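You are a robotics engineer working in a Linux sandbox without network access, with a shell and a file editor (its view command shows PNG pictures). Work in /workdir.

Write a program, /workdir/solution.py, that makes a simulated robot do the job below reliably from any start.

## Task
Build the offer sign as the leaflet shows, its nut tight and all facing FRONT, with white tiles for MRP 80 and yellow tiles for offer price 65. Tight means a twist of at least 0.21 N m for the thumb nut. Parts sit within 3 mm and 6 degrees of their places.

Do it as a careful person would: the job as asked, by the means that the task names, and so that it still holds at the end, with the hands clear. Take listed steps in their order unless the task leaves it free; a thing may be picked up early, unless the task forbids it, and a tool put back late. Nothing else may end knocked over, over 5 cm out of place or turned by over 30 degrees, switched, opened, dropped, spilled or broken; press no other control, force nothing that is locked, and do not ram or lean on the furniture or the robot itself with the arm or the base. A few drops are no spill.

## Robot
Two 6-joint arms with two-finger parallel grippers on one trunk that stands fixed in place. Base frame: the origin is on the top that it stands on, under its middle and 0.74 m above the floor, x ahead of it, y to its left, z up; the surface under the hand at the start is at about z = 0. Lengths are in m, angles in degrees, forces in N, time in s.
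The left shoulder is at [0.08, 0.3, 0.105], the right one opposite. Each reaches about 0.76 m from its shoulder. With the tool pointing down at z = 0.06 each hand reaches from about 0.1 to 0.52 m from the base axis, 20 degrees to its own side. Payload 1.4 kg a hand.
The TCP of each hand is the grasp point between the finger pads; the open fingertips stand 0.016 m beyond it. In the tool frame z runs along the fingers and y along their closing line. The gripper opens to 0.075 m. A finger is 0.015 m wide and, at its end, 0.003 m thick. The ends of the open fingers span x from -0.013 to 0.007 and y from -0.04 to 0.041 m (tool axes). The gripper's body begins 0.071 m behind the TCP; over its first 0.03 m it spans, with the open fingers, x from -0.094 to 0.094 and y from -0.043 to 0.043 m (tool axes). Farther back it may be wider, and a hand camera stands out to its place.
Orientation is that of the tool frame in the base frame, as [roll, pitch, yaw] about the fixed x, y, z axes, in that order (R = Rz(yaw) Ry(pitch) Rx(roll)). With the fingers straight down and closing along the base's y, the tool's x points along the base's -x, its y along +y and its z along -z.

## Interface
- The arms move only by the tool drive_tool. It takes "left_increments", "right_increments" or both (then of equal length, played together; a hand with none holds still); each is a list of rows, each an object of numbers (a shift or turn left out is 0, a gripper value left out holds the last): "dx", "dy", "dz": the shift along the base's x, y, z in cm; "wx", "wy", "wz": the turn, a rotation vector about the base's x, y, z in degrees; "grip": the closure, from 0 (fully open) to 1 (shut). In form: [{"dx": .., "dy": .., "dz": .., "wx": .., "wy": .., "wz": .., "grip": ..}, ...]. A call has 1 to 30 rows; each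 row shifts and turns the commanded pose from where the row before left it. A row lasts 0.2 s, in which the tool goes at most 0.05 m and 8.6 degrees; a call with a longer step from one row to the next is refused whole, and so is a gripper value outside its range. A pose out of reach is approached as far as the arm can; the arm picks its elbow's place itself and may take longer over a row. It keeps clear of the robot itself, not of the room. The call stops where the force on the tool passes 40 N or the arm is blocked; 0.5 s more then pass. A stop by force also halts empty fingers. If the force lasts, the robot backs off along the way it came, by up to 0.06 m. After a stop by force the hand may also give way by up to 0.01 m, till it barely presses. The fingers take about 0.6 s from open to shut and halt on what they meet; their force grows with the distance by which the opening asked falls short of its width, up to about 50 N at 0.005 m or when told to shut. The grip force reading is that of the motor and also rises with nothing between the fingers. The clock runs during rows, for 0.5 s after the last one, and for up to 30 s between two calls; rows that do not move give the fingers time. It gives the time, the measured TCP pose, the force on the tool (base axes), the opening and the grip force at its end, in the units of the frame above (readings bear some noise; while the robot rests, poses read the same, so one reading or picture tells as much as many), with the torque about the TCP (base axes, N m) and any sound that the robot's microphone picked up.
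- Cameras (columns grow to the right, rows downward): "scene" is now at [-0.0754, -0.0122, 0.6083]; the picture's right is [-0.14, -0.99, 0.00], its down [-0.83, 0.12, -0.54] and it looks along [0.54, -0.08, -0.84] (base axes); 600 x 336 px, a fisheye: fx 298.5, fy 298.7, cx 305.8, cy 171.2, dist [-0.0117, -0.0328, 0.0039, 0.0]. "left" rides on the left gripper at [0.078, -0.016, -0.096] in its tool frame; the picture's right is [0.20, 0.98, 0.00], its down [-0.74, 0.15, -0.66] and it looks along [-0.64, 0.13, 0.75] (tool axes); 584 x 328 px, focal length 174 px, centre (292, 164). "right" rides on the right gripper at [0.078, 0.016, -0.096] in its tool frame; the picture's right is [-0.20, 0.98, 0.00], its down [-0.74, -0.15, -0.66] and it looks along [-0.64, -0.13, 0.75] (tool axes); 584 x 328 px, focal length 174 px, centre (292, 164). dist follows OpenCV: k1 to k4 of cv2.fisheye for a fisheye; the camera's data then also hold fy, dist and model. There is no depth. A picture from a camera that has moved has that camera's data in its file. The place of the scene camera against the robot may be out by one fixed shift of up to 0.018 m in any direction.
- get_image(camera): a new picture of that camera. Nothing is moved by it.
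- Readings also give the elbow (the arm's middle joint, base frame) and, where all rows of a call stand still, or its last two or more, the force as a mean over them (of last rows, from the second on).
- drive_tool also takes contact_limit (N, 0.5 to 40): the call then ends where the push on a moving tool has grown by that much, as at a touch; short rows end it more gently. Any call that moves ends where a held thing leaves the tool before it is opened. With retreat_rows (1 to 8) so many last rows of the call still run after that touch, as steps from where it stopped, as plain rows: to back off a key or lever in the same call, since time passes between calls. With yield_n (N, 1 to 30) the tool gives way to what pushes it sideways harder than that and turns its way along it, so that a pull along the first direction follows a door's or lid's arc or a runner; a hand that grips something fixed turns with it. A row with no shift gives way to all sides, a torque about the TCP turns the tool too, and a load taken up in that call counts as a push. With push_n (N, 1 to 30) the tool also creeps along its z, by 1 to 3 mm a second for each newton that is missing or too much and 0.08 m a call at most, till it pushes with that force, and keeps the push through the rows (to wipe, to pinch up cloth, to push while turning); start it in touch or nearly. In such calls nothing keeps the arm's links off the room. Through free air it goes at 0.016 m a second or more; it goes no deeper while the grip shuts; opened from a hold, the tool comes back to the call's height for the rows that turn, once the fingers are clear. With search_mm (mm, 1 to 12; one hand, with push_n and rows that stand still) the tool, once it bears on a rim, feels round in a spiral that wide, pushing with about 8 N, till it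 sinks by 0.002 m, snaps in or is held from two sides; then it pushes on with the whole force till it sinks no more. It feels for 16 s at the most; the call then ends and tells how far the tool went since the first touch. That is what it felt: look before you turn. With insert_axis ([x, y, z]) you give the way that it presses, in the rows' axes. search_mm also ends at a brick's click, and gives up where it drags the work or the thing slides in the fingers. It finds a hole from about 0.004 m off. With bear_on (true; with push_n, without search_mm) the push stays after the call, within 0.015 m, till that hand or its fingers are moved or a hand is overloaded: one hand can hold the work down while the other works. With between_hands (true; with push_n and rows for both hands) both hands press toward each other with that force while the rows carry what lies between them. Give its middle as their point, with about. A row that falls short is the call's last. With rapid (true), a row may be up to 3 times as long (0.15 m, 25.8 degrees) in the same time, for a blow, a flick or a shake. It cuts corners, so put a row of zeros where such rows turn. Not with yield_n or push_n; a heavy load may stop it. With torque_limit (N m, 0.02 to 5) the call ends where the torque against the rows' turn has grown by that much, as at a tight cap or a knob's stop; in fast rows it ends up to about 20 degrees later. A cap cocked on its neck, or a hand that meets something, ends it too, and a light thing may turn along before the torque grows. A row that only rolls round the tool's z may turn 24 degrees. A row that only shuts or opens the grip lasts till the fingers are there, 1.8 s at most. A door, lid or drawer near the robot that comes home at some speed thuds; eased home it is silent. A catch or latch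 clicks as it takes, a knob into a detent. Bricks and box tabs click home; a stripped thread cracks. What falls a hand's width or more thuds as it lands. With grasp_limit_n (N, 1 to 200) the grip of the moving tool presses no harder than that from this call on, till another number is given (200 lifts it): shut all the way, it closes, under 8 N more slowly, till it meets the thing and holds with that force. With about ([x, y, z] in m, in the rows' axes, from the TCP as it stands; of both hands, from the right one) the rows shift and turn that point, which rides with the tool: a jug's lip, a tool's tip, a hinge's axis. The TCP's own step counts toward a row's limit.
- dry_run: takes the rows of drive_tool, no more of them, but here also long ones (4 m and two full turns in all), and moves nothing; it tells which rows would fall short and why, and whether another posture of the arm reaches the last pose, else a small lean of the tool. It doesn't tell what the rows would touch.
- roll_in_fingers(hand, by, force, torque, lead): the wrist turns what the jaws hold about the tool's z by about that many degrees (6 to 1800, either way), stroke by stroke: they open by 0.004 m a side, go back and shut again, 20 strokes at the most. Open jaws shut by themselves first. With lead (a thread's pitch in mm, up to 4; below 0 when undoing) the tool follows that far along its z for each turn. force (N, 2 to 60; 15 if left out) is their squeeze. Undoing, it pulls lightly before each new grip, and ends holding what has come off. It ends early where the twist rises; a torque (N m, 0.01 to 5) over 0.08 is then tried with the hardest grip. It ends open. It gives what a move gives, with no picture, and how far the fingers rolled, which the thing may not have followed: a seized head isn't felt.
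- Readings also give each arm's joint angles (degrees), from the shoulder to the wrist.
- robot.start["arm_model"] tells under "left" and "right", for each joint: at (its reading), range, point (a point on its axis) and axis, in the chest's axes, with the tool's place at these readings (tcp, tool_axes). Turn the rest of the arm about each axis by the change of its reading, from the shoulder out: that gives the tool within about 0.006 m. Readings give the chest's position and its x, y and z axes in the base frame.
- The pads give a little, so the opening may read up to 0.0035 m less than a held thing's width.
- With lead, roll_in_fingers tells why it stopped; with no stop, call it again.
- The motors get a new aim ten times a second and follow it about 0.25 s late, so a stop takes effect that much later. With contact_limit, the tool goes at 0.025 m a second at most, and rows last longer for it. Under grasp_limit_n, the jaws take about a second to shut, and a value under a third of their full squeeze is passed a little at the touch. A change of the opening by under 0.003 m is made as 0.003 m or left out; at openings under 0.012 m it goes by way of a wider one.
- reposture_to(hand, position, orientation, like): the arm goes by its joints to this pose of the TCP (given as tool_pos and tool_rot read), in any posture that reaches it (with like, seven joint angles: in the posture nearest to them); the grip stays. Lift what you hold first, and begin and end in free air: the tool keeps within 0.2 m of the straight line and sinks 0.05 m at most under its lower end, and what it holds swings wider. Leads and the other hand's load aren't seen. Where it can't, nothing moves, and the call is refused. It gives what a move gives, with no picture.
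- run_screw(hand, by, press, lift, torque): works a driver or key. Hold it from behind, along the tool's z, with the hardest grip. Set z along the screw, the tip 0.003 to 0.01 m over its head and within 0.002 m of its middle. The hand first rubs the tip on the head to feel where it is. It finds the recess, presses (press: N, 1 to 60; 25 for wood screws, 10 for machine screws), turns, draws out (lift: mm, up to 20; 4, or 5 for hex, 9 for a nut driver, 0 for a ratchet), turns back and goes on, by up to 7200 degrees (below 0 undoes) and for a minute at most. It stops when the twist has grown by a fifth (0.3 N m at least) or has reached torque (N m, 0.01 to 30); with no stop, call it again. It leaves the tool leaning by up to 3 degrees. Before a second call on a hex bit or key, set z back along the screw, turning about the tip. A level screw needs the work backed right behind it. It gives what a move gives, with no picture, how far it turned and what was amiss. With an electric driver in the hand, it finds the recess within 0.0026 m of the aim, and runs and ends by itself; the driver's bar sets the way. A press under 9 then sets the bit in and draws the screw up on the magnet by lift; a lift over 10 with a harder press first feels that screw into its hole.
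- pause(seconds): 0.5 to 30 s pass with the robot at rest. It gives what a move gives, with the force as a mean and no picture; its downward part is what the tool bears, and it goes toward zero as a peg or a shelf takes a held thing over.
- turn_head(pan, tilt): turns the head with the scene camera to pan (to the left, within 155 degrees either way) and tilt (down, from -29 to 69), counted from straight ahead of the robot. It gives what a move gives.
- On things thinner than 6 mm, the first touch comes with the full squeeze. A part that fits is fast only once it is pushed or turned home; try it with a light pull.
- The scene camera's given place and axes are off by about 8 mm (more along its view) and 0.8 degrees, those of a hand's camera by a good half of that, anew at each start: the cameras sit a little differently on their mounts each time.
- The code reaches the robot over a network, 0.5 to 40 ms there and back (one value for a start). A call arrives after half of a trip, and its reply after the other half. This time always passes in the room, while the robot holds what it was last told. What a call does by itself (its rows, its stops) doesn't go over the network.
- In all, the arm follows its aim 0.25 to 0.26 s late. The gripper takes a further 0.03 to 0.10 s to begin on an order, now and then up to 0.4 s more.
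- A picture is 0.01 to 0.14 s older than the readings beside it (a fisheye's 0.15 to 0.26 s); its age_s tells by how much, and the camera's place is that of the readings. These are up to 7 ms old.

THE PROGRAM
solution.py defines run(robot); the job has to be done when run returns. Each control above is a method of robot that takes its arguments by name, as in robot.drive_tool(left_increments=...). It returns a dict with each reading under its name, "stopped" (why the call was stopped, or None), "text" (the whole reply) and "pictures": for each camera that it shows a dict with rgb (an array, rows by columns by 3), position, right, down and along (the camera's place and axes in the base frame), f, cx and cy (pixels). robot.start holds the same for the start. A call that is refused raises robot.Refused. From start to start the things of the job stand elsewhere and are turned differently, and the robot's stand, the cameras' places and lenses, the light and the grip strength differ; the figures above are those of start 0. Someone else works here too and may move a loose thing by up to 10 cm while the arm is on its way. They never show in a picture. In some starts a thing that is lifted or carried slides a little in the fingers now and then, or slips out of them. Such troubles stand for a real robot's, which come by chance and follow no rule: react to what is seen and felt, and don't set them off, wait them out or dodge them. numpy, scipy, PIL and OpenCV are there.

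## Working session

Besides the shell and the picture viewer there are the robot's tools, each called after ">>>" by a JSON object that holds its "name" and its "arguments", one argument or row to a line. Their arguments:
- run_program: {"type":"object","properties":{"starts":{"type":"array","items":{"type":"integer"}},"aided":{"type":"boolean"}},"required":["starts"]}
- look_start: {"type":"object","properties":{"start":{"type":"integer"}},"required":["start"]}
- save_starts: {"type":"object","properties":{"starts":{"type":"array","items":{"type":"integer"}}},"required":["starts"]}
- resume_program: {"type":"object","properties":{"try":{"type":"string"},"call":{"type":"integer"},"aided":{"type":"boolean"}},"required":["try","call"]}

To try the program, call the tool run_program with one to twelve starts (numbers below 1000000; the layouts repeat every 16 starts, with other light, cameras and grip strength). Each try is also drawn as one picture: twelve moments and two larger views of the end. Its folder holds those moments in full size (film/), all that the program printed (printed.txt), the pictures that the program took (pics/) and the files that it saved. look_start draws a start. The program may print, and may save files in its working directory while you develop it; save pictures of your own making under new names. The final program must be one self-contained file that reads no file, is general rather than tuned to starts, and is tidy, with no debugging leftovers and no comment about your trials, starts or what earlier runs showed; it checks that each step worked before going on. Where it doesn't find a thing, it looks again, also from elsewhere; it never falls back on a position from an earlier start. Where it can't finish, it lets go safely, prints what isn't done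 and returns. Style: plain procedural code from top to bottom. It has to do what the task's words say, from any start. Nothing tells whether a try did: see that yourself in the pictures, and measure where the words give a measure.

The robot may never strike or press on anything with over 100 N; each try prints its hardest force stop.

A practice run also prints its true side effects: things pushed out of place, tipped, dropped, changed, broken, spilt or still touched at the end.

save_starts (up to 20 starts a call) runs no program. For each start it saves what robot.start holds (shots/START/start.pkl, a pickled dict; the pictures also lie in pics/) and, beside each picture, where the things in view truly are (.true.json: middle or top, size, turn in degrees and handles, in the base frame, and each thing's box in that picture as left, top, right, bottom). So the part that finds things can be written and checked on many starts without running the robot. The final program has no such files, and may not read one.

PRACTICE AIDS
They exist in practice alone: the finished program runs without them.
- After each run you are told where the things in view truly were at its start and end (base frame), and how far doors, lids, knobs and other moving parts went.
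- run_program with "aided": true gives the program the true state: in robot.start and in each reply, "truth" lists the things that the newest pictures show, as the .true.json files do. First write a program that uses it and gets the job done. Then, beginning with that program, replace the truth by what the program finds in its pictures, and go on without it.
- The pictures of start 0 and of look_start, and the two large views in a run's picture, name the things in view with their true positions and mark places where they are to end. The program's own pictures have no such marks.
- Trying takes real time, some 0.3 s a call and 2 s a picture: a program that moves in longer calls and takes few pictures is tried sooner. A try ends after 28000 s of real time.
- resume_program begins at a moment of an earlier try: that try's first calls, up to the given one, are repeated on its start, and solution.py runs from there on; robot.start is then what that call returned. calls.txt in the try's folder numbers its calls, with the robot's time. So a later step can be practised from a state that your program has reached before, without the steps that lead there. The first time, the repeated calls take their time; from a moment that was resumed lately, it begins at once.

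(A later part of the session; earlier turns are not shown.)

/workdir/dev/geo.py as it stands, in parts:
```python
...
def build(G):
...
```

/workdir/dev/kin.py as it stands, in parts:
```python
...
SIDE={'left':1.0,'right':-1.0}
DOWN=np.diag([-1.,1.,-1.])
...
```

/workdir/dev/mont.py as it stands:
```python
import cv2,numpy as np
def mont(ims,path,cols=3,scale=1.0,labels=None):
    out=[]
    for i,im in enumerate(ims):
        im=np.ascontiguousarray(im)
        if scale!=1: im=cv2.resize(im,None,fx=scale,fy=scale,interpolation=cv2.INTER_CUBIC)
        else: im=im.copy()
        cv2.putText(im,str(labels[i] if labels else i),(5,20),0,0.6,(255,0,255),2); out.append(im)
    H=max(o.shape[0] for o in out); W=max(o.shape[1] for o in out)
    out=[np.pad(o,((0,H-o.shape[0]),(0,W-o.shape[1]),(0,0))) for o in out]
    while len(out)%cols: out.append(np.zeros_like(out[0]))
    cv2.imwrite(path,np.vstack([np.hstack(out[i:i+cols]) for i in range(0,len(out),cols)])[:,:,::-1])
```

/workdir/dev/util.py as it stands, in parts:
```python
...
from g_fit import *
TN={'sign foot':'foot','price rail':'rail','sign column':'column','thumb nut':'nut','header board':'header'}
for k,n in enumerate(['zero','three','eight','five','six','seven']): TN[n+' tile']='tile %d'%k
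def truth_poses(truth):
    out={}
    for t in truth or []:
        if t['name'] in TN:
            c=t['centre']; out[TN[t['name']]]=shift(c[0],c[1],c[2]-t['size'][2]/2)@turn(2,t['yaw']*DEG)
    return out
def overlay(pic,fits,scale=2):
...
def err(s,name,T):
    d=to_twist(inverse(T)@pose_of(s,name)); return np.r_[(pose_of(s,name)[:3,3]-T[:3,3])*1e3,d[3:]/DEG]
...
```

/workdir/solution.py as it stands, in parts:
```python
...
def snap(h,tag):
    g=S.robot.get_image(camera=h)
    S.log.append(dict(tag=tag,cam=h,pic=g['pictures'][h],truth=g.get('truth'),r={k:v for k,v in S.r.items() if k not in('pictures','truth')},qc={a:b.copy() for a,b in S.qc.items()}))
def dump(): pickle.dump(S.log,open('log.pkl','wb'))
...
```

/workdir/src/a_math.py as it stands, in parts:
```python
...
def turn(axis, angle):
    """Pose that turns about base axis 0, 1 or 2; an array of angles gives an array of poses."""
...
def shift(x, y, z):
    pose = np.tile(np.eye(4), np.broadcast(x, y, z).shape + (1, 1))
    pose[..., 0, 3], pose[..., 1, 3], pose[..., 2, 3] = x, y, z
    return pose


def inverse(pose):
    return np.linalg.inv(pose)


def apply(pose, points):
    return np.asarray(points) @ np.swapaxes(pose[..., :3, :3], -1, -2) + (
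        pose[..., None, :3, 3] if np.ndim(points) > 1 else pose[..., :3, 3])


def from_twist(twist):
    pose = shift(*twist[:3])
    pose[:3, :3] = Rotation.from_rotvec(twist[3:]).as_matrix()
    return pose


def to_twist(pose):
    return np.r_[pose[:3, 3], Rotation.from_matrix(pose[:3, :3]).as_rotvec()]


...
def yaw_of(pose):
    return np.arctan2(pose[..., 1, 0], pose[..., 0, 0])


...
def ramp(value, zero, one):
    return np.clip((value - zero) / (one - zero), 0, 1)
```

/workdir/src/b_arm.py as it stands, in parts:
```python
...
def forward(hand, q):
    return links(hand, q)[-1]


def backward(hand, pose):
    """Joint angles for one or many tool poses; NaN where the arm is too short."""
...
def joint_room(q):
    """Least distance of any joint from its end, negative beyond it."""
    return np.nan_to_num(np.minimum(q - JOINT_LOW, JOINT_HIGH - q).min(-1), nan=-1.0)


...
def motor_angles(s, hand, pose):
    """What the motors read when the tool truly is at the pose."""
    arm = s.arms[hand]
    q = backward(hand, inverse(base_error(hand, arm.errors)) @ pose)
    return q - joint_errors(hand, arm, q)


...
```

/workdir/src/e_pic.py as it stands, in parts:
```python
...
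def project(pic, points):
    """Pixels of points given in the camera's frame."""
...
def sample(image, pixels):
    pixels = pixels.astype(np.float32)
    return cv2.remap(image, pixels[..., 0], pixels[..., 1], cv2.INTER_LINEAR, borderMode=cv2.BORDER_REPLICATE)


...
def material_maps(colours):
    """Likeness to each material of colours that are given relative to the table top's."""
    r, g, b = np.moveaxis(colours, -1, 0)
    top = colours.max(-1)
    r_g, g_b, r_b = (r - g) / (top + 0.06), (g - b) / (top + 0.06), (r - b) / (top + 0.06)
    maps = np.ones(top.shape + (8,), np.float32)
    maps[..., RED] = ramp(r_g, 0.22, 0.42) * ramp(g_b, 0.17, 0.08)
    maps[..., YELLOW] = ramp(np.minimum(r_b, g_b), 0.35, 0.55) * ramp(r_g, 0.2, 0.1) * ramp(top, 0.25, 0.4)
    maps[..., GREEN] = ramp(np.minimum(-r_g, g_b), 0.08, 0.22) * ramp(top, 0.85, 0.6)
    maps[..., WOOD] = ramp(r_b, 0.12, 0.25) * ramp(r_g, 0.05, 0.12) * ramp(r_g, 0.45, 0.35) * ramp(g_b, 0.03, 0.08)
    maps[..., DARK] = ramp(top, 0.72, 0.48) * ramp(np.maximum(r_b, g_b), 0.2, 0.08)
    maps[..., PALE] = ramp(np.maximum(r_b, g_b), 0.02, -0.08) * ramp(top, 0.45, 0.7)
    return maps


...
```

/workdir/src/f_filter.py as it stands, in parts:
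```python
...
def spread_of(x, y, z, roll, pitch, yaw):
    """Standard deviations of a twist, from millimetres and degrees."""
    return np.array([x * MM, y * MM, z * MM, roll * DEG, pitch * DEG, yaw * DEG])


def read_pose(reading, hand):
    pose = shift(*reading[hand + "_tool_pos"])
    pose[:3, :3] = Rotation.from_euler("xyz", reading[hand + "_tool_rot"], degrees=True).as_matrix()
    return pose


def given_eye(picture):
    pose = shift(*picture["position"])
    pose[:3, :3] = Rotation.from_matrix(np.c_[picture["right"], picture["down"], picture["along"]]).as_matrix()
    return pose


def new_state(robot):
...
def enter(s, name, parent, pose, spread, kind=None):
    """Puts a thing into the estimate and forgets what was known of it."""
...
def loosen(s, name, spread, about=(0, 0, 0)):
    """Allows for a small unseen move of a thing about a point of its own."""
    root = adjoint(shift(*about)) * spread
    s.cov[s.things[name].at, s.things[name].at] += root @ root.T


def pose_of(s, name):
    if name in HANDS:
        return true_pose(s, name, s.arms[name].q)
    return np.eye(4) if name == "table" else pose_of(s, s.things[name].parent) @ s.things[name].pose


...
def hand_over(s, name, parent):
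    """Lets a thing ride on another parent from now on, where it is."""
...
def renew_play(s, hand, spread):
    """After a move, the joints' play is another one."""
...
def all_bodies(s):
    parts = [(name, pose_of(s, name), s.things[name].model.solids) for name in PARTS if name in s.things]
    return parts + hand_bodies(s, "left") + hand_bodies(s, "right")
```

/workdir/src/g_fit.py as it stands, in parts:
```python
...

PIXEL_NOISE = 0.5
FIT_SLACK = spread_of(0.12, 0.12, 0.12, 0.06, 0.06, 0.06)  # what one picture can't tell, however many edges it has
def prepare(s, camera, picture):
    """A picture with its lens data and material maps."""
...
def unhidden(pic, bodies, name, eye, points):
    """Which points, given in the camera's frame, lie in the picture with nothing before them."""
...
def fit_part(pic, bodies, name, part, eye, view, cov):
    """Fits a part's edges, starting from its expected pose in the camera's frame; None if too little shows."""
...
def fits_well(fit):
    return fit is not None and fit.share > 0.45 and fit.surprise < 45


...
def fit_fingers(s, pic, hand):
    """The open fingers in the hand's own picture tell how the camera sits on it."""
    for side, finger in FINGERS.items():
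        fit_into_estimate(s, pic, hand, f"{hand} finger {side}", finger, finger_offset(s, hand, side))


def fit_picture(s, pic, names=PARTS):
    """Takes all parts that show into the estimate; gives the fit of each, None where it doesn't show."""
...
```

View /workdir/v/a.png

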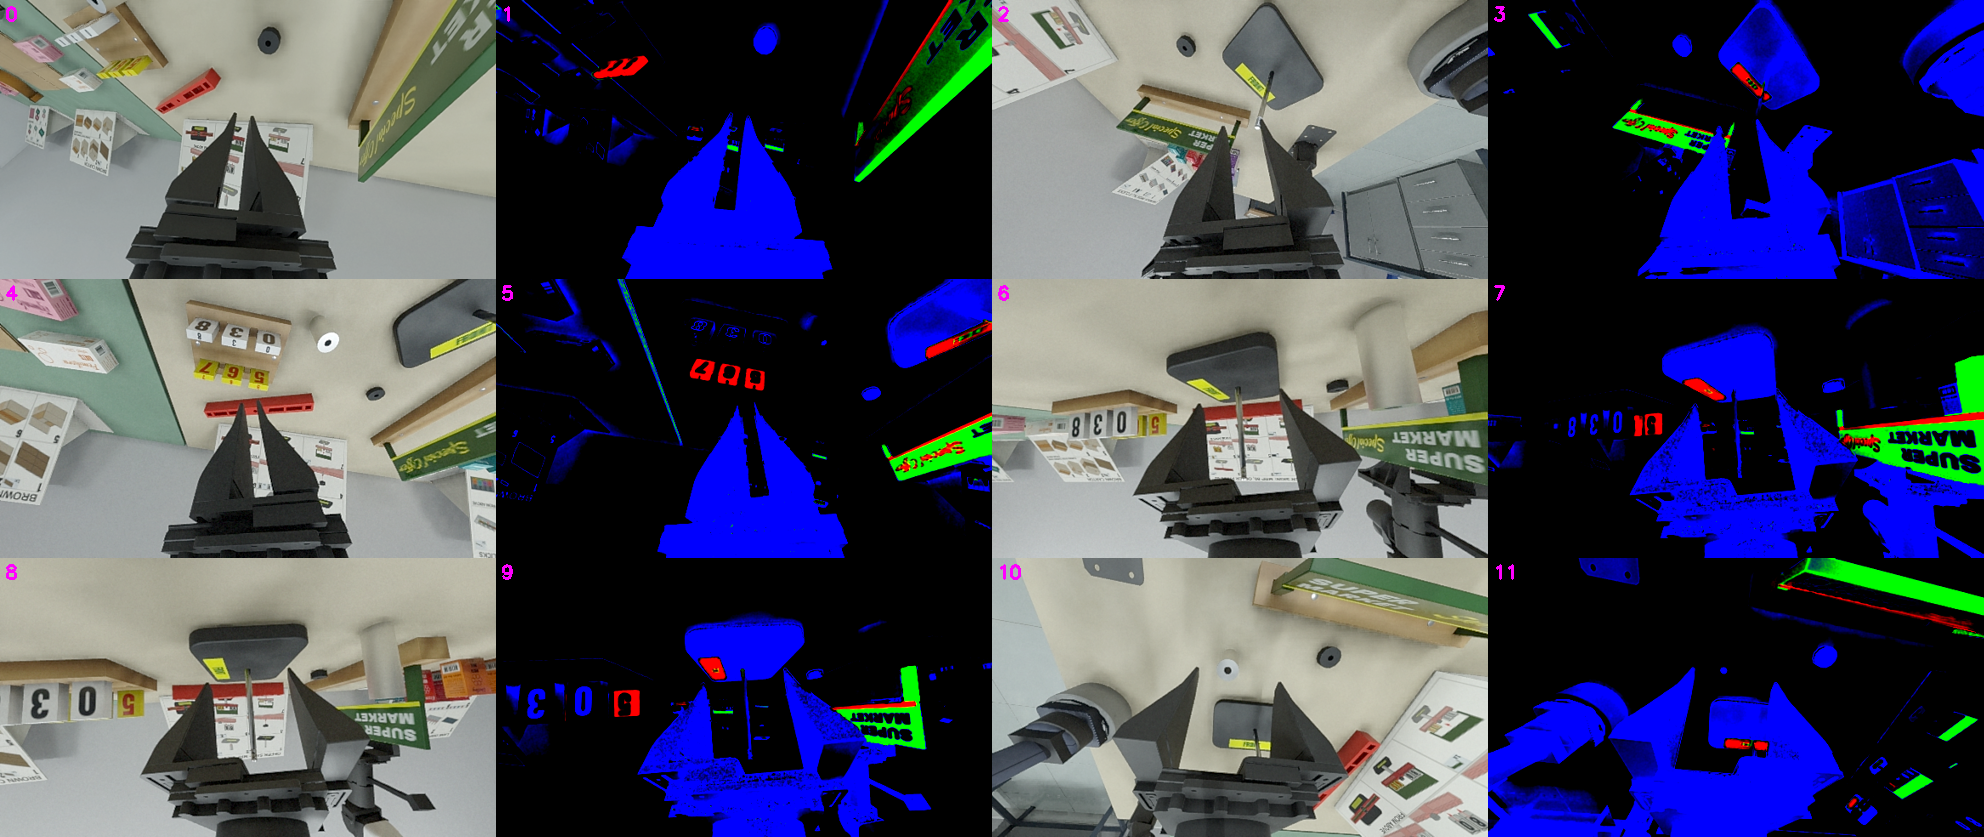

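```bash
cd /workdir/src; python - <<'E'
t=open('e_pic.py').read()
t=t.replace("maps[..., GREEN] = ramp(np.minimum(-r_g, g_b), 0.08, 0.22) * ramp(top, 0.85, 0.6)","maps[..., GREEN] = ramp(-r_g, 0.03, 0.11) * ramp(g_b, 0.05, 0.15) * ramp(top, 0.85, 0.65)")
open('e_pic.py','w').write(t)
t=open('g_fit.py').read()
t=t.replace("PIXEL_NOISE = 0.5","PIXEL_NOISE = 0.9")
open('g_fit.py','w').write(t)
E
cat > h_find.py <<'E'
from g_fit import *
# ---------------------------------------------------------------- finding things on the table

CELL = 0.003
GRID = np.stack(np.meshgrid(np.arange(-0.06, 0.69, CELL), np.arange(-0.63, 0.63, CELL), indexing="ij"), -1)
TOPS = {"foot": FOOT_TOP, "rail": 0.026, "rack": RACK_TOP, "stand": STAND_TOP, "nut": 0.012, "column": COLUMN_HEIGHT}
ROUND = ("nut", "column")
ON_TABLE = spread_of(6, 6, 0.1, 0.05, 0.05, 3)


def pattern(name, x, y):
    """Where each material speaks for the part, or against it, in a view from above."""
    def within(width, depth, at_x=0.0, at_y=0.0):
        return 1.0 * ((np.abs(x - at_x) < width / 2) & (np.abs(y - at_y) < depth / 2))

    def between(inner, outer):
        return 1.0 * ((np.hypot(x, y) >= inner) & (np.hypot(x, y) < outer))

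    if name == "foot":
        label = within(0.09, 0.02, 0, -0.038)
        return {DARK: 2 * within(0.158, 0.108) - within(0.19, 0.14) - label, YELLOW: 3 * label}
    if name == "rail":
        return {RED: 1.5 * within(0.276, 0.03) - 0.5 * within(0.31, 0.05)}
    if name == "rack":
        return {WOOD: 1.6 * within(0.165, 0.115) - 0.6 * within(0.19, 0.14)}
    if name == "stand":
        return {WOOD: 1.5 * within(0.3, 0.04) - 0.5 * within(0.33, 0.06)}
    if name == "nut":
        return {DARK: between(0, 0.015) - 0.5 * between(0.02, 0.028)}
    return {PALE: between(0.006, 0.012) - 0.3 * between(0.016, 0.023), DARK: 6 * between(0, 0.0035) - between(0.007, 0.012)}


def top_view(pic, eye, bodies, height):
    """The material maps on a level plane, and where that plane shows."""
    points = apply(inverse(eye), np.concatenate([GRID, np.full(GRID.shape[:2] + (1,), height)], -1))
    pixels = project(pic, points)
    coarse = points[::2, ::2]
    shows = unhidden(pic, bodies, None, eye, coarse.reshape(-1, 3)).reshape(coarse.shape[:2])
    maps = np.concatenate([sample(pic.maps[..., :4], pixels), sample(pic.maps[..., 4:], pixels)], -1)
    return maps, np.kron(shows, np.ones((2, 2), bool))[:GRID.shape[0], :GRID.shape[1]]


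def candidates(pic, eye, bodies, name, allowed):
    """The poses on the table at which the picture looks most like the part."""
    maps, shows = top_view(pic, eye, bodies, TOPS[name])
    half = 10 if name in ROUND else 56
    spots = np.stack(np.meshgrid(*[np.arange(-half, half + 1) * CELL] * 2, [0], indexing="ij"), -1)[:, :, 0]
    yaws = [0] if name in ROUND else np.arange(0, 360 if name == "foot" else 180, 5) * DEG
    scores = np.zeros((len(yaws),) + GRID.shape[:2], np.float32)
    for score, yaw in zip(scores, yaws):
        local = apply(turn(2, -yaw), spots)
        for material, weights in pattern(name, local[..., 0], local[..., 1]).items():
            score += cv2.filter2D(maps[..., material] * shows, -1, weights, borderType=cv2.BORDER_CONSTANT)
    best, poses = scores.max(0) * allowed, []
    while len(poses) < (8 if name in ROUND else 3) and best.max() > 3:
        at = np.unravel_index(best.argmax(), best.shape)
        poses.append(shift(*GRID[at], 0) @ turn(2, yaws[scores[:, at[0], at[1]].argmax()]))
        best[np.linalg.norm(GRID - GRID[at], axis=-1) < 0.025] = 0
    return poses


def depth_in(solids, points):
    """How deep each point lies inside the solids; negative outside, by no more than its distance."""
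    return np.max([-(points @ planes[:, :3].T + planes[:, 3]).max(-1) for planes in solids], 0)


def find(s, pic, name, near=None):
    """Searches the picture for a part that stands on the table, and enters it if it is there."""
    eye, part = pose_of(s, pic.camera), MODELS[name]
    riders = [other for other, thing in s.things.items() if thing.parent == name]
    bodies = [body for body in all_bodies(s) if body[0] not in riders + [name]]
    allowed = (np.abs(GRID - [0.33, 0]) < [0.29, 0.5]).all(-1)
    if near is not None:
        allowed &= np.linalg.norm(GRID - near[:2], axis=-1) < 0.16
    spread, best, best_score = ON_TABLE * np.r_[np.ones(5), name not in ROUND], None, 0.0
    for pose in candidates(pic, eye, bodies, name, allowed):
        middle = pose[:3, 3] + 0.008 * Z
        if any(depth_in(solids, apply(inverse(place), middle)) > -0.008 for _, place, solids in bodies):
            continue
        fit = fit_part(pic, bodies, name, part, eye, inverse(eye) @ pose, np.diag(spread ** 2))
        if fits_well(fit) and likeness(pic, name, fit) > best_score:
            best, best_score = eye @ fit.view, likeness(pic, name, fit)
    pic.score = best_score
    if best_score < 0.5:
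        return False
    enter(s, name, "table", shift(*best[:2, 3], 0) @ turn(2, yaw_of(best)), spread * [2, 2, 1, 1, 1, 1])
    return True


def likeness(pic, name, fit):
    """How well a fit shows that the part is there; the column must also show its dark bore."""
    if name != "column":
        return fit.share * min(1, fit.found.sum() / 25)
    spokes = apply(turn(2, np.arange(12) * np.pi / 6), 0.009 * X)
    pixels = project(pic, apply(fit.view, np.vstack([np.zeros(3), spokes]) + COLUMN_HEIGHT * Z))
    light = sample(pic.rgb, pixels[None])[0].sum(1) / pic.table.sum()
    return fit.share * ramp(np.sort(light[1:])[1] - light[0], 0.1, 0.3)
E
cd ../dev; cat > t3.py <<'E'
from util import *
from h_find import *
import json
ims=[]
for st in range(16):
    start=pickle.load(open(f'../shots/{st}/start.pkl','rb'))
    import glob
    tr=json.load(open(glob.glob(f'../shots/{st}/pics/*scene*.true.json')[0]))
    TP=truth_poses(tr if isinstance(tr,list) else tr['things'])
    s=new_state(SimpleNamespace(start=start)); p=start['pictures']['scene']
    enter(s,'scene camera','table',given_eye(p),spread_of(10,10,14,.8,.8,.8))
    pic=prepare(s,'scene',p); out=[]; t0=time.time()
    for n in('foot','rail','stand','rack','nut','column'):
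        ok=find(s,pic,n)
        e=err(s,n,TP[n]) if ok and n in TP else None
        out.append(f"{n}:{pic.score:.2f}"+(f"({e[0]:.0f},{e[1]:.0f},{e[5] if n not in ROUND else 0:.0f})" if e is not None else str(pose_of(s,n)[:2,3].round(2))+f'{yaw_of(pose_of(s,n))/DEG:.0f}' if ok else '--'))
    print(st,f'{time.time()-t0:.1f}',' '.join(out))
    ims.append(overlay(pic,fit_picture(s,pic),1))
mont(ims,'../v/a.png',cols=4,scale=0.85)
E
python t3.py
```

```text
0 2.2 foot:0.85(6,7,-0) rail:0.98(9,6,-0) stand:0.62[0.39 0.13]-1 rack:0.71[ 0.33 -0.34]90 nut:1.00(6,8,0) column:0.95(5,5,0)
1 2.1 foot:0.96(18,20,-1) rail:0.91(20,21,180) stand:0.59[0.35 0.2 ]0 rack:0.66[ 0.29 -0.27]90 nut:1.00(16,21,0) column:1.00(15,19,0)
2 2.1 foot:0.82(8,8,-2) rail:0.96(13,5,179) stand:0.59[0.35 0.19]-1 rack:0.73[ 0.28 -0.28]90 nut:1.00(12,10,0) column:1.00(13,10,0)
3 2.1 foot:0.65(19,4,0) rail:0.89(23,6,-179) stand:0.59[0.3  0.13]0 rack:0.57[ 0.22 -0.32]-0 nut:1.00(18,7,0) column:1.00(17,10,0)
4 2.1 foot:0.81(14,-11,1) rail:0.97(14,-11,-0) stand:0.61[0.4  0.11]0 rack:0.76[ 0.34 -0.35]90 nut:1.00(15,-11,0) column:0.74(15,-10,0)
5 2.0 foot:0.79(12,0,-0) rail:0.94(11,-3,1) stand:0.60[0.34 0.23]0 rack:0.67[ 0.29 -0.24]90 nut:1.00(11,1,0) column:0.88(13,3,0)
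6 2.1 foot:0.77(-21,9,1) rail:0.85(-20,10,-179) stand:0.73[0.26 0.28]0 rack:0.83[ 0.21 -0.18]91 nut:1.00(-23,8,0) column:0.75(-26,6,0)
7 2.2 foot:0.63(-13,8,1) rail:0.91(-10,9,-0) stand:0.78[0.28 0.29]-0 rack:0.67[ 0.21 -0.18]90 nut:1.00(-12,10,0) column:0.96(-11,8,0)
8 2.2 foot:0.60(18,13,2) rail:0.90(29,14,0) stand:0.88[0.4  0.24]0 rack:0.53[ 0.35 -0.23]90 nut:1.00(23,17,0) column:1.00(18,15,0)
9 2.2 foot:0.79(-0,5,-1) rail:1.00(0,3,-180) stand:0.59[0.33 0.13]-0 rack:0.49-- nut:1.00(-1,5,0) column:1.00(-5,4,0)
10 2.2 foot:0.77(-2,10,1) rail:0.99(-1,10,180) stand:0.51[0.38 0.09]2 rack:0.58[ 0.31 -0.36]-0 nut:1.00(-2,10,0) column:0.00--
11 1.9 foot:0.59(6,-1,2) rail:0.96(14,3,2) stand:0.54[0.4  0.08]1 rack:0.50[ 0.34 -0.37]1 nut:0.60(277,378,0) column:1.00(4,-2,0)
12 2.1 foot:0.81(9,-1,-1) rail:1.00(6,-4,-0) stand:0.64[0.4  0.22]-1 rack:0.75[ 0.33 -0.24]90 nut:1.00(10,-2,0) column:0.96(9,-2,0)
13 2.1 foot:0.76(-7,10,-1) rail:0.87(-2,8,179) stand:0.79[0.38 0.29]-1 rack:0.57[ 0.32 -0.18]89 nut:1.00(-1,14,0) column:0.00--
14 2.0 foot:0.65(4,1,1) rail:1.00(6,-1,-179) stand:0.57[0.39 0.12]0 rack:0.73[ 0.33 -0.34]91 nut:1.00(1,-2,0) column:1.00(3,-1,0)
15 2.0 foot:0.96(-5,1,1) rail:0.95(-6,2,-0) stand:0.53[0.38 0.08]0 rack:0.63[ 0.3  -0.37]1 nut:1.00(-5,2,0) column:1.00(-3,3,0)
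```

```bash
cd /workdir/src; cat > i_move.py <<'E'
from h_find import *
# ---------------------------------------------------------------- driving the arms
# The joints stick till the command leads them by STICTION, so each command is given that lead.

ROW_SHIFT, ROW_TURN = 0.04, 7.5 * DEG


def take_reading(s, reading):
    s.reading = reading
    for hand, arm in s.arms.items():
        q = backward(hand, read_pose(reading, hand))
        if np.abs(q - arm.q).max() > 0.08 * DEG:
            renew_play(s, hand, 0.07 * DEG)
            arm.slack = np.clip(arm.slack + (q - arm.q) / (0.2 * DEG), -1, 1)
        arm.q, arm.width = q, reading[hand + "_width"]


def rows_through(hand, aims, pace=1.0):
    """Rows for drive_tool that lead through the joint angles, each within a row's limits."""
    rows = []
    for a, b in zip(aims, aims[1:]):
        poses = forward(hand, np.linspace(a, b, 9))
        far = np.linalg.norm(np.diff(poses[:, :3, 3], axis=0), axis=1).max() / ROW_SHIFT
        turned = Rotation.from_matrix(poses[1:, :3, :3] @ inverse(poses[:-1, :3, :3])).magnitude().max() / ROW_TURN
        poses = forward(hand, np.linspace(a, b, int(8 * max(far, turned, np.abs(b - a).max() / 8 / ROW_TURN) / pace) + 2))
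        shifts = 100 * np.diff(poses[:, :3, 3], axis=0)
        turns = Rotation.from_matrix(poses[1:, :3, :3] @ inverse(poses[:-1, :3, :3])).as_rotvec(degrees=True)
        rows += [dict(zip(("dx", "dy", "dz", "wx", "wy", "wz"), row)) for row in np.c_[shifts, turns].tolist()]
    return rows


def drive(s, hand, aims, pace=1.0, rest=1, opening=None, **options):
    """Commands the joint angles one after the other; tells why the arm stopped early, or None."""
    arm = s.arms[hand]
    aims = [arm.aim] + [np.clip(aim, JOINT_LOW - 0.3 * DEG, JOINT_HIGH + 0.3 * DEG) for aim in aims]
    rows = rows_through(hand, aims, pace) + [{} for _ in range(rest)]
    if opening is not None:
        rows[0]["grip"] = float(np.clip(1 - opening / OPEN, 0, 1))
    for first in range(0, len(rows), 30):
        take_reading(s, s.robot.drive_tool(**{hand + "_increments": rows[first:first + 30]}, **options))
        if s.reading["stopped"]:
            arm.aim = arm.q.copy()
            return s.reading["stopped"]
    arm.aim = aims[-1]
    return None


def with_lead(arm, path):
    """Commands that bring the sticking joints along the path."""
    aims, at, lead = [], arm.q, arm.aim - arm.q
    for q in path:
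        moves = np.abs(q - at) > 0.07 * DEG
        way = np.sign(q - at)
        keeps = (lead * way > 0.6 * STICTION) & (lead * way < 1.5 * STICTION)
        lead = np.where(moves & ~keeps, 0.9 * STICTION * way, lead)
        at = np.where(moves, q, at)
        aims.append(at + lead)
    return aims


def follow(s, hand, path, **options):
    return drive(s, hand, with_lead(s.arms[hand], path), **options)


def straight(s, hand, goal, step=0.008):
    """Motor angles that take the tool along a straight line to the goal."""
    start = pose_of(s, hand)
    twist = to_twist(inverse(start) @ goal)
    count = int(max(np.linalg.norm(twist[:3]) / step, np.linalg.norm(twist[3:]) / (4 * DEG))) + 1
    return motor_angles(s, hand, np.array([start @ from_twist(twist * k / count) for k in range(1, count + 1)]))


def look(s, camera, names=PARTS):
    """Takes a picture into the estimate; gives it, with the fits of the parts."""
    pic = prepare(s, camera, s.robot.get_image(camera=camera)["pictures"][camera])
    if camera in HANDS and s.arms[camera].width > 0.03 and not held_by(s, camera):
        fit_fingers(s, pic, camera)
    pic.fits = fit_picture(s, pic, names)
    return pic


def held_by(s, hand):
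    return next((name for name in PARTS if name in s.things and s.things[name].parent == hand), None)
E
cd ..; cat > build.py <<'E'
import sys,glob,re
# usage: build.py [extra dev files...]   concatenates src modules (+ dev files) into solution.py
def strip(t): return re.sub(r'^from (?:[a-z]_\w+|util|hook) import \*\n','',t,flags=re.M)
parts=[strip(open(f).read()).strip('\n') for f in sorted(glob.glob('/workdir/src/[a-z]_*.py'))+sys.argv[1:]]
open('/workdir/solution.py','w').write('\n\n\n'.join(parts)+'\n')
E
cat > dev/hook.py <<'E'
# ---- development logging
import pickle, copy, time
np.set_printoptions(precision=2,suppress=True,linewidth=200)
TN={'sign foot':'foot','price rail':'rail','sign column':'column','thumb nut':'nut','header board':'header'}
for _k,_n in enumerate(['zero','three','eight','five','six','seven']): TN[_n+' tile']='tile %d'%_k
def truth_poses(truth):
    out={}
    for t in truth or []:
        if t['name'] in TN:
            c=t['centre']; out[TN[t['name']]]=shift(c[0],c[1],c[2]-t['size'][2]/2)@turn(2,t['yaw']*DEG)
    return out
class Spy:
    def __init__(self,robot): self.robot=robot; self.start=robot.start; self.Refused=robot.Refused; self.n=0; self.s=None; self.truth={}; self.log=open('log.pkl','wb')
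    def __getattr__(self,name):
        def call(**k):
            if name=='get_image' and self.s is not None:
                st=copy.copy(self.s); st.robot=None; st.reading={a:b for a,b in st.reading.items() if a not in('pictures',)}
                st=copy.copy(st); st.things={a:SimpleNamespace(**{**vars(b),'model':None}) for a,b in st.things.items()}
                state=pickle.dumps(st)
            else: state=None
            r=getattr(self.robot,name)(**k); self.n+=1
            self.truth.update(truth_poses(r.get('truth')))
            rr=dict(r)
            if rr.get('pictures'): rr['pictures']={c:{**p,'rgb':cv2.imencode('.png',p['rgb'])[1]} for c,p in rr['pictures'].items()}
            pickle.dump(dict(n=self.n,name=name,args=k,reply=rr,state=state),self.log); self.log.flush()
            return r
        return call
def fitline(fits): return ' '.join(f"{n.replace('tile ','t')[:4]}:{f.share:.2f}{'' if fits_well(f) else '!'}" for n,f in fits.items() if f is not None)
def err(s,name):
    T=s.robot.truth.get(name)
    if T is None: return None
    P=pose_of(s,name); return np.r_[(P[:3,3]-T[:3,3])*1e3,to_twist(inverse(T)@P)[3:]/DEG]
def short(s,h):
    r=s.reading; return f"#{s.robot.n} t={r['time_s']} p={np.array(r[h+'_tool_pos'])*1e3} F={np.array(r.get(h+'_mean force',r[h+'_wrist_force']))} T={r[h+'_ft_torque']} w={r[h+'_width']*1e3:.1f} stop={r['stopped']}"
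def extra(s):
    return [l for l in s.reading['text'].split('\n') if not l.startswith(('left_','right_','time_s','chest','head pan')) and 'joints allow' not in l]
E
python - <<'E'
import json,glob
for st in range(16):
    tr=json.load(open(glob.glob(f'/workdir/shots/{st}/pics/*scene*.true.json')[0]))
    tr=tr if isinstance(tr,list) else tr['things']
    d={t['name']:t for t in tr}
    print(st,' '.join(f"{k[-6:]}({d[k]['centre'][0]:.3f},{d[k]['centre'][1]:.3f},{d[k]['yaw']:.0f})" for k in('sign foot','price rail','sign column','thumb nut','header board') if k in d))
E
```

```text
0 n foot(0.274,-0.118,-17) e rail(0.453,-0.142,114) column(0.416,0.250,-88) mb nut(0.319,0.044,93)  board(0.385,0.125,0)
1 n foot(0.305,-0.068,-108) e rail(0.415,-0.065,-89) column(0.139,0.004,-60) mb nut(0.187,0.066,92)  board(0.335,0.175,0)
2 n foot(0.148,-0.109,173) e rail(0.432,-0.182,-60) column(0.248,0.017,75) mb nut(0.225,0.076,-129)  board(0.335,0.175,0)
3 n foot(0.165,-0.127,-155) e rail(0.363,-0.170,-60) column(0.211,0.199,-171) mb nut(0.204,0.059,94)  board(0.285,0.125,0)
4 n foot(0.250,-0.135,134) e rail(0.474,-0.071,72) column(0.510,0.203,-158) mb nut(0.323,0.010,81)  board(0.385,0.125,0)
5 n foot(0.349,-0.065,176) e rail(0.142,-0.099,107) column(0.349,0.051,30) mb nut(0.244,0.073,46)  board(0.335,0.222,0)
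6 n foot(0.286,0.032,-171) e rail(0.283,-0.069,-180) column(0.382,0.360,127) mb nut(0.232,0.190,-90)  board(0.285,0.278,0)
7 n foot(0.166,0.052,90) e rail(0.438,0.038,92) column(0.382,-0.040,-171) mb nut(0.287,0.078,-7)  board(0.285,0.278,0)
8 n foot(0.283,0.006,3) e rail(0.465,-0.017,83) column(0.216,0.131,-20) mb nut(0.365,0.159,111)  board(0.385,0.222,0)
9 n foot(0.420,-0.021,177) e rail(0.399,-0.281,-91) column(0.100,-0.022,-21) mb nut(0.261,-0.011,91)  board(0.335,0.125,0)
10 n foot(0.254,-0.202,-12) e rail(0.453,-0.243,-86) column(0.163,-0.331,130) mb nut(0.246,-0.022,82)  board(0.385,0.075,0)
11 n foot(0.320,-0.145,82) e rail(0.441,-0.243,99) column(0.181,-0.178,-78) mb nut(0.244,-0.018,56)  board(0.385,0.075,0)
12 n foot(0.210,0.082,142) e rail(0.464,-0.178,110) column(0.265,-0.113,-36) mb nut(0.367,0.073,-118)  board(0.385,0.222,0)
13 n foot(0.210,0.008,-59) e rail(0.485,-0.129,-92) column(0.455,0.366,-69) mb nut(0.399,0.130,32)  board(0.385,0.275,0)
14 n foot(0.342,-0.166,14) e rail(0.176,-0.196,-94) column(0.250,-0.051,130) mb nut(0.319,0.024,-134)  board(0.385,0.125,0)
15 n foot(0.279,-0.180,-78) e rail(0.433,-0.106,99) column(0.238,0.014,146) mb nut(0.332,-0.022,7)  board(0.385,0.075,0)
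```

```bash
cd /workdir; cat > dev/common.py <<'E'
def tool(p,head,pitch=0,roll=0): return shift(*p)@turn(2,head*DEG)@turn(1,-pitch*DEG)@turn(2,roll*DEG)@DOWN
def boot(robot):
    robot=Spy(robot); s=new_state(robot); robot.s=s
    for h in HANDS: follow(s,h,[np.array([0,5,70,65,0,0])*DEG,np.array([30*SIDE[h],-10,80,65,0,0])*DEG])
    robot.turn_head(pan=0,tilt=60); p=robot.get_image(camera='scene')['pictures']['scene']
    enter(s,'scene camera','table',given_eye(p),spread_of(10,10,14,.8,.8,.8)); TP=robot.truth
    for n in('foot','rail','nut','column'):
        if n in TP: enter(s,n,'table',TP[n],spread_of(.5,.5,.1,.05,.05,.5*(n not in ROUND)))
    h=TP['header']; enter(s,'stand','table',shift(h[0,3],round((h[1,3]-.025)/.05)*.05+.025,0),spread_of(1,1,.1,.05,.05,.3))
    enter(s,'header','stand',shift(0,0,.006),spread_of(.7,.7,.2,2.5,.1,.3))
    enter(s,'rack','table',shift(h[0,3]-.06,pose_of(s,'stand')[1,3]-.465,0)@turn(2,-90*DEG),spread_of(1,1,.1,.05,.05,.3))
    for k,(x,y) in enumerate(RACK_PLACES): enter(s,TILES[k],'rack',shift(x,y,RACK_FLOOR),spread_of(.4,.4,.2,1,.3,.7),'white' if k<3 else 'yellow')
    fit_picture(s,prepare(s,'scene',p),[n for n in PARTS if n!='header'])
    return s
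def go(s,h,T,**k):
    q=motor_angles(s,h,T); 
    if joint_room(q)<-0.5*DEG: print('NO ROOM',q/DEG)
    return follow(s,h,[q],**k)
def line_to(s,h,T,**k): return follow(s,h,straight(s,h,T),**k)
def off(s,h,T):
    P=pose_of(s,h); return np.r_[(P[:3,3]-T[:3,3])*1e3,Rotation.from_matrix(P[:3,:3]@T[:3,:3].T).as_rotvec(degrees=True)]
def fine(s,h,T,tol=0.5,n=6):
    out=[]
    for k in range(n):
        e=off(s,h,T); out.append(np.linalg.norm(e[:3]))
        if out[-1]<tol: break
        go(s,h,T,rest=2)
    print('  fine',np.array(out),off(s,h,T))
def see(s,c):
    print('  look',c,fitline(look(s,c).fits))
def raw(s,h,rows,**k):
    take_reading(s,s.robot.drive_tool(**{h+'_increments':rows},**k)); print('   raw',rows[0],len(rows),k,short(s,h),extra(s))
def grip(s,h,w,**k):
    take_reading(s,s.robot.drive_tool(**{h+'_increments':[{'grip':1-w/OPEN}]},**k))
E
cat > dev/x1.py <<'E'
def run(robot):
    s=boot(robot); h='right'; arm=s.arms[h]
    follow(s,h,[np.array([20,-5,75,65,0,0])*DEG])
    for T in(tool([.3,-.1,.21],40,25,0),tool([.22,-.05,.2],60,20,-70),tool([.2,-.1,.2],55,20,60)):
        go(s,h,T); see(s,h)
    T=tool([.14,-.09,.17],60,5); go(s,h,T); T=tool([.14,-.09,.05],60); line_to(s,h,T,opening=0); fine(s,h,T); see(s,h); fine(s,h,T)
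    T=tool([.14,-.09,.03],60); line_to(s,h,T); fine(s,h,T)
    print('lead',(arm.aim-arm.q)/DEG,'aim',forward(h,arm.aim)[:3,3]*1e3,short(s,h))
    for lim in(3,8):
        raw(s,h,[{'dz':-.3}]*12,contact_limit=lim); print('true z',pose_of(s,h)[2,3])
        raw(s,h,[{}]*4); raw(s,h,[{'dz':1.5}]+[{}]*3); raw(s,h,[{}]*4)
    for k in range(10): raw(s,h,[{'dz':-.3}]+[{}]*3)
    print('true z',pose_of(s,h)[2,3])
    for k in range(4): raw(s,h,[{'dx':.4}]+[{}]*3)
    raw(s,h,[{'dz':3}]+[{}]*3); raw(s,h,[{}]*10,push_n=5); raw(s,h,[{}]*4); raw(s,h,[{'dz':3}]+[{}]*3)
    arm.aim=arm.q.copy()
    go(s,h,tool([.15,-.07,.14],60),opening=OPEN)
    N=pose_of(s,'nut')[:3,3]; T=tool([N[0],N[1],.09],55); go(s,h,T); see(s,h)
    N=pose_of(s,'nut')[:3,3]; T=tool([N[0],N[1],.04],55); line_to(s,h,T); see(s,h)
    N=pose_of(s,'nut')[:3,3]; T=tool([N[0],N[1],.019],55); line_to(s,h,T,opening=.045); fine(s,h,T); see(s,h); print('nut',err(s,'nut'))
    grip(s,h,0); print(short(s,h)); hand_over(s,'nut',h); loosen(s,'nut',spread_of(1.5,1.5,1,2,2,0))
    line_to(s,h,tool([N[0],N[1],.14],55)); see(s,h); print('nut',err(s,'nut'),to_twist(s.things['nut'].pose@DOWN)*[1e3,1e3,1e3,57,57,57])
    F=pose_of(s,'foot')[:3,3]
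    def over(dz): return shift(F[0],F[1],ROD_TOP+dz)@turn(2,yaw_of(pose_of(s,'nut')))@inverse(s.things['nut'].pose)
    go(s,h,tool([.25,-.14,.175],40,5)); print('q',motor_angles(s,h,over(.006))/DEG)
    go(s,h,over(.008)); see(s,h); F=pose_of(s,'foot')[:3,3]; fine(s,h,over(.004)); see(s,h); print('nut',err(s,'nut'),pose_of(s,'nut')[:3],F)
    print(line_to(s,h,over(-.012),contact_limit=4),short(s,h),extra(s)); see(s,h); print('nut',s.robot.truth['nut'][:3,3],err(s,'nut'))
    for k in range(3):
        take_reading(s,s.robot.roll_in_fingers(hand=h,by=360,lead=1.25,torque=0.25)); print(short(s,h),extra(s)); s.robot.get_image(camera=h); print('nut',s.robot.truth['nut'][:3,3],yaw_of(s.robot.truth['nut'])/DEG,s.robot.truth['foot'][:3,3],yaw_of(s.robot.truth['foot'])/DEG)
E
python build.py dev/hook.py dev/common.py dev/x1.py
```

```text
(no output)
```

>>> {"name": "run_program", "arguments": {
  "starts": [10],
  "aided": true
}}

```text
start 10: the program ran to its end; ended at 122 s after 93 calls; force stops 0; side effects: none; picture: runs/007_start10/film.png
truly, at the start (base frame, m): sign foot middle [0.254, -0.202, 0.068], turned -12.0 degrees; sign column middle [0.163, -0.331, 0.035], turned 130.0 degrees; price rail middle [0.453, -0.243, 0.017], turned -86.0 degrees; zero tile middle [0.29, -0.34, 0.037], turned -90.0 degrees; eight tile middle [0.29, -0.44, 0.037], turned -90.0 degrees; five tile middle [0.36, -0.34, 0.037], turned -90.0 degrees; six tile middle [0.36, -0.39, 0.037], turned -90.0 degrees; header board middle [0.385, 0.075, 0.071], turned 0.0 degrees; thumb nut middle [0.246, -0.022, 0.008], turned 82.0 degrees; rose soap carton middle [0.421, 0.31, 0.043], turned -93.0 degrees; moth ball carton middle [0.343, 0.31, 0.037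], turned -89.0 degrees; flush block carton middle [0.499, 0.31, 0.035], turned -88.0 degrees; rose soap carton middle [0.421, 0.405, 0.043], turned -88.0 degrees; moth ball carton middle [0.343, 0.405, 0.037], turned -93.0 degrees; air freshener carton middle [0.265, 0.31, 0.039], turned -86.0 degrees; three tile middle [0.29, -0.39, 0.037], turned -90.0 degrees
truly, at the end (base frame, m): sign foot middle [0.254, -0.202, 0.068], turned -12.0 degrees; sign column middle [0.163, -0.331, 0.035], turned 130.0 degrees; price rail middle [0.453, -0.243, 0.017], turned -86.0 degrees; zero tile middle [0.29, -0.34, 0.037], turned -90.0 degrees; eight tile middle [0.29, -0.44, 0.037], turned -90.0 degrees; five tile middle [0.36, -0.34, 0.037], turned -90.0 degrees; six tile middle [0.36, -0.39, 0.037], turned -90.0 degrees; header board middle [0.386, 0.078, 0.071], turned 0.0 degrees; thumb nut middle [0.246, -0.022, 0.008], turned 82.0 degrees; moth ball carton middle [0.343, 0.405, 0.037], turned -93.0 degrees; air freshener carton middle [0.265, 0.405, 0.039], turned -89.0 degrees; rose soap carton middle [0.421, 0.405, 0.043], turned -88.0 degrees; three tile middle [0.29, -0.39, 0.037], turned -90.0 degrees; moth ball carton middle [0.343, 0.31, 0.037], turned -89.0 degrees; air freshener carton middle [0.265, 0.31, 0.039], turned -86.0 degrees; rose soap carton middle [0.421, 0.31, 0.043], turned -93.0 degrees
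ook right foot:0.95 rail:0.98 head:0.48 stan:1.00 nut:0.00!
nut [ 13.25 -53.74  84.47  -2.89  11.55  -3.34] [ 40.99 -40.76  61.96   4.73  11.94 -22.85]
q [28.91 -1.13 84.87 89.18 -9.93 -4.21]
NO ROOM [28.91 -0.97 84.23 89.66 -9.93 -4.22]
  look right foot:1.00 rail:0.99 head:0.39! rack:1.00 stan:0.99 nut:0.00! t3:0.96 t4:1.00
NO ROOM [28.83 -1.26 85.41 88.72 -9.97 -3.94]
NO ROOM [28.83 -1.26 85.5  88.73 -9.96 -3.95]
NO ROOM [28.86 -1.26 85.48 88.73 -9.95 -3.95]
NO ROOM [28.86 -1.26 85.48 88.73 -9.95 -3.95]
NO ROOM [28.86 -1.26 85.48 88.73 -9.95 -3.95]
NO ROOM [28.83 -1.26 85.49 88.72 -9.96 -3.93]
  fine [18.22 11.97 11.76 11.71 11.72 11.72] [ 9.    5.9   3.11  1.13 -2.26  0.12]
  look right foot:1.00 rail:0.98 head:0.33! rack:1.00 stan:0.95 nut:0.07! t0:1.00 t3:0.96 t4:0.92
nut [  18.51 -172.63  141.83   -1.65   -1.76  -19.72] [[ 0.46 -0.88 -0.04  0.26]
 [ 0.88  0.47 -0.02 -0.19]
 [ 0.04 -0.02  1.    0.14]] [ 0.25 -0.2   0.  ]
stopped in row 2 (right hand): the force on the tool changed by as much as was asked; the commanded pose now lies on the row's line, as far along as the tool got #86 t=115.2 p=[ 265.2 -157.2  210.3] F=[-2.2 -0.5 -2.8] T=[0.03, -0.05, 0.04] w=0.0 stop=stopped in row 2 (right hand): the force on the tool changed by as much as was asked; the commanded pose now lies on the row's line, as far along as the tool got ["stopped in row 2 (right hand): the force on the tool changed by as much as was asked; the commanded pose now lies on the row's line, as far along as the tool got"]
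  look right foot:1.00 rail:0.99 head:0.32! rack:1.00 stan:0.98 nut:0.03! t0:0.93 t3:0.96 t4:1.00
nut [ 0.25 -0.02  0.  ] [  19.13 -173.42  138.58   -1.73   -1.56  -19.51]
#88 t=117.6 p=[ 265.  -157.2  210.5] F=[-2.1  -0.9  -3.98] T=[0.04, -0.06, -0.01] w=0.0 stop=the jaws are shut, and hold nothing ['fingers rolled: 0.0', 'strokes: 0', 'stopped: the jaws are shut, and hold nothing']
nut [ 0.25 -0.02  0.  ] 82.0 [ 0.25 -0.2   0.  ] -12.0
#90 t=119.6 p=[ 265.1 -157.2  210.6] F=[-2.09 -0.86 -3.79] T=[0.05, -0.08, 0.01] w=0.0 stop=the jaws are shut, and hold nothing ['fingers rolled: 0.0', 'strokes: 0', 'stopped: the jaws are shut, and hold nothing']
nut [ 0.25 -0.02  0.  ] 82.0 [ 0.25 -0.2   0.  ] -12.0
#92 t=121.7 p=[ 265.2 -157.2  210.8] F=[-2.08 -0.62 -3.56] T=[0.02, -0.07, 0.01] w=0.0 stop=the jaws are shut, and hold nothing ['fingers rolled: 0.0', 'strokes: 0', 'stopped: the jaws are shut, and hold nothing']
nut [ 0.25 -0.02  0.  ] 82.0 [ 0.25 -0.2   0.  ] -12.0
```

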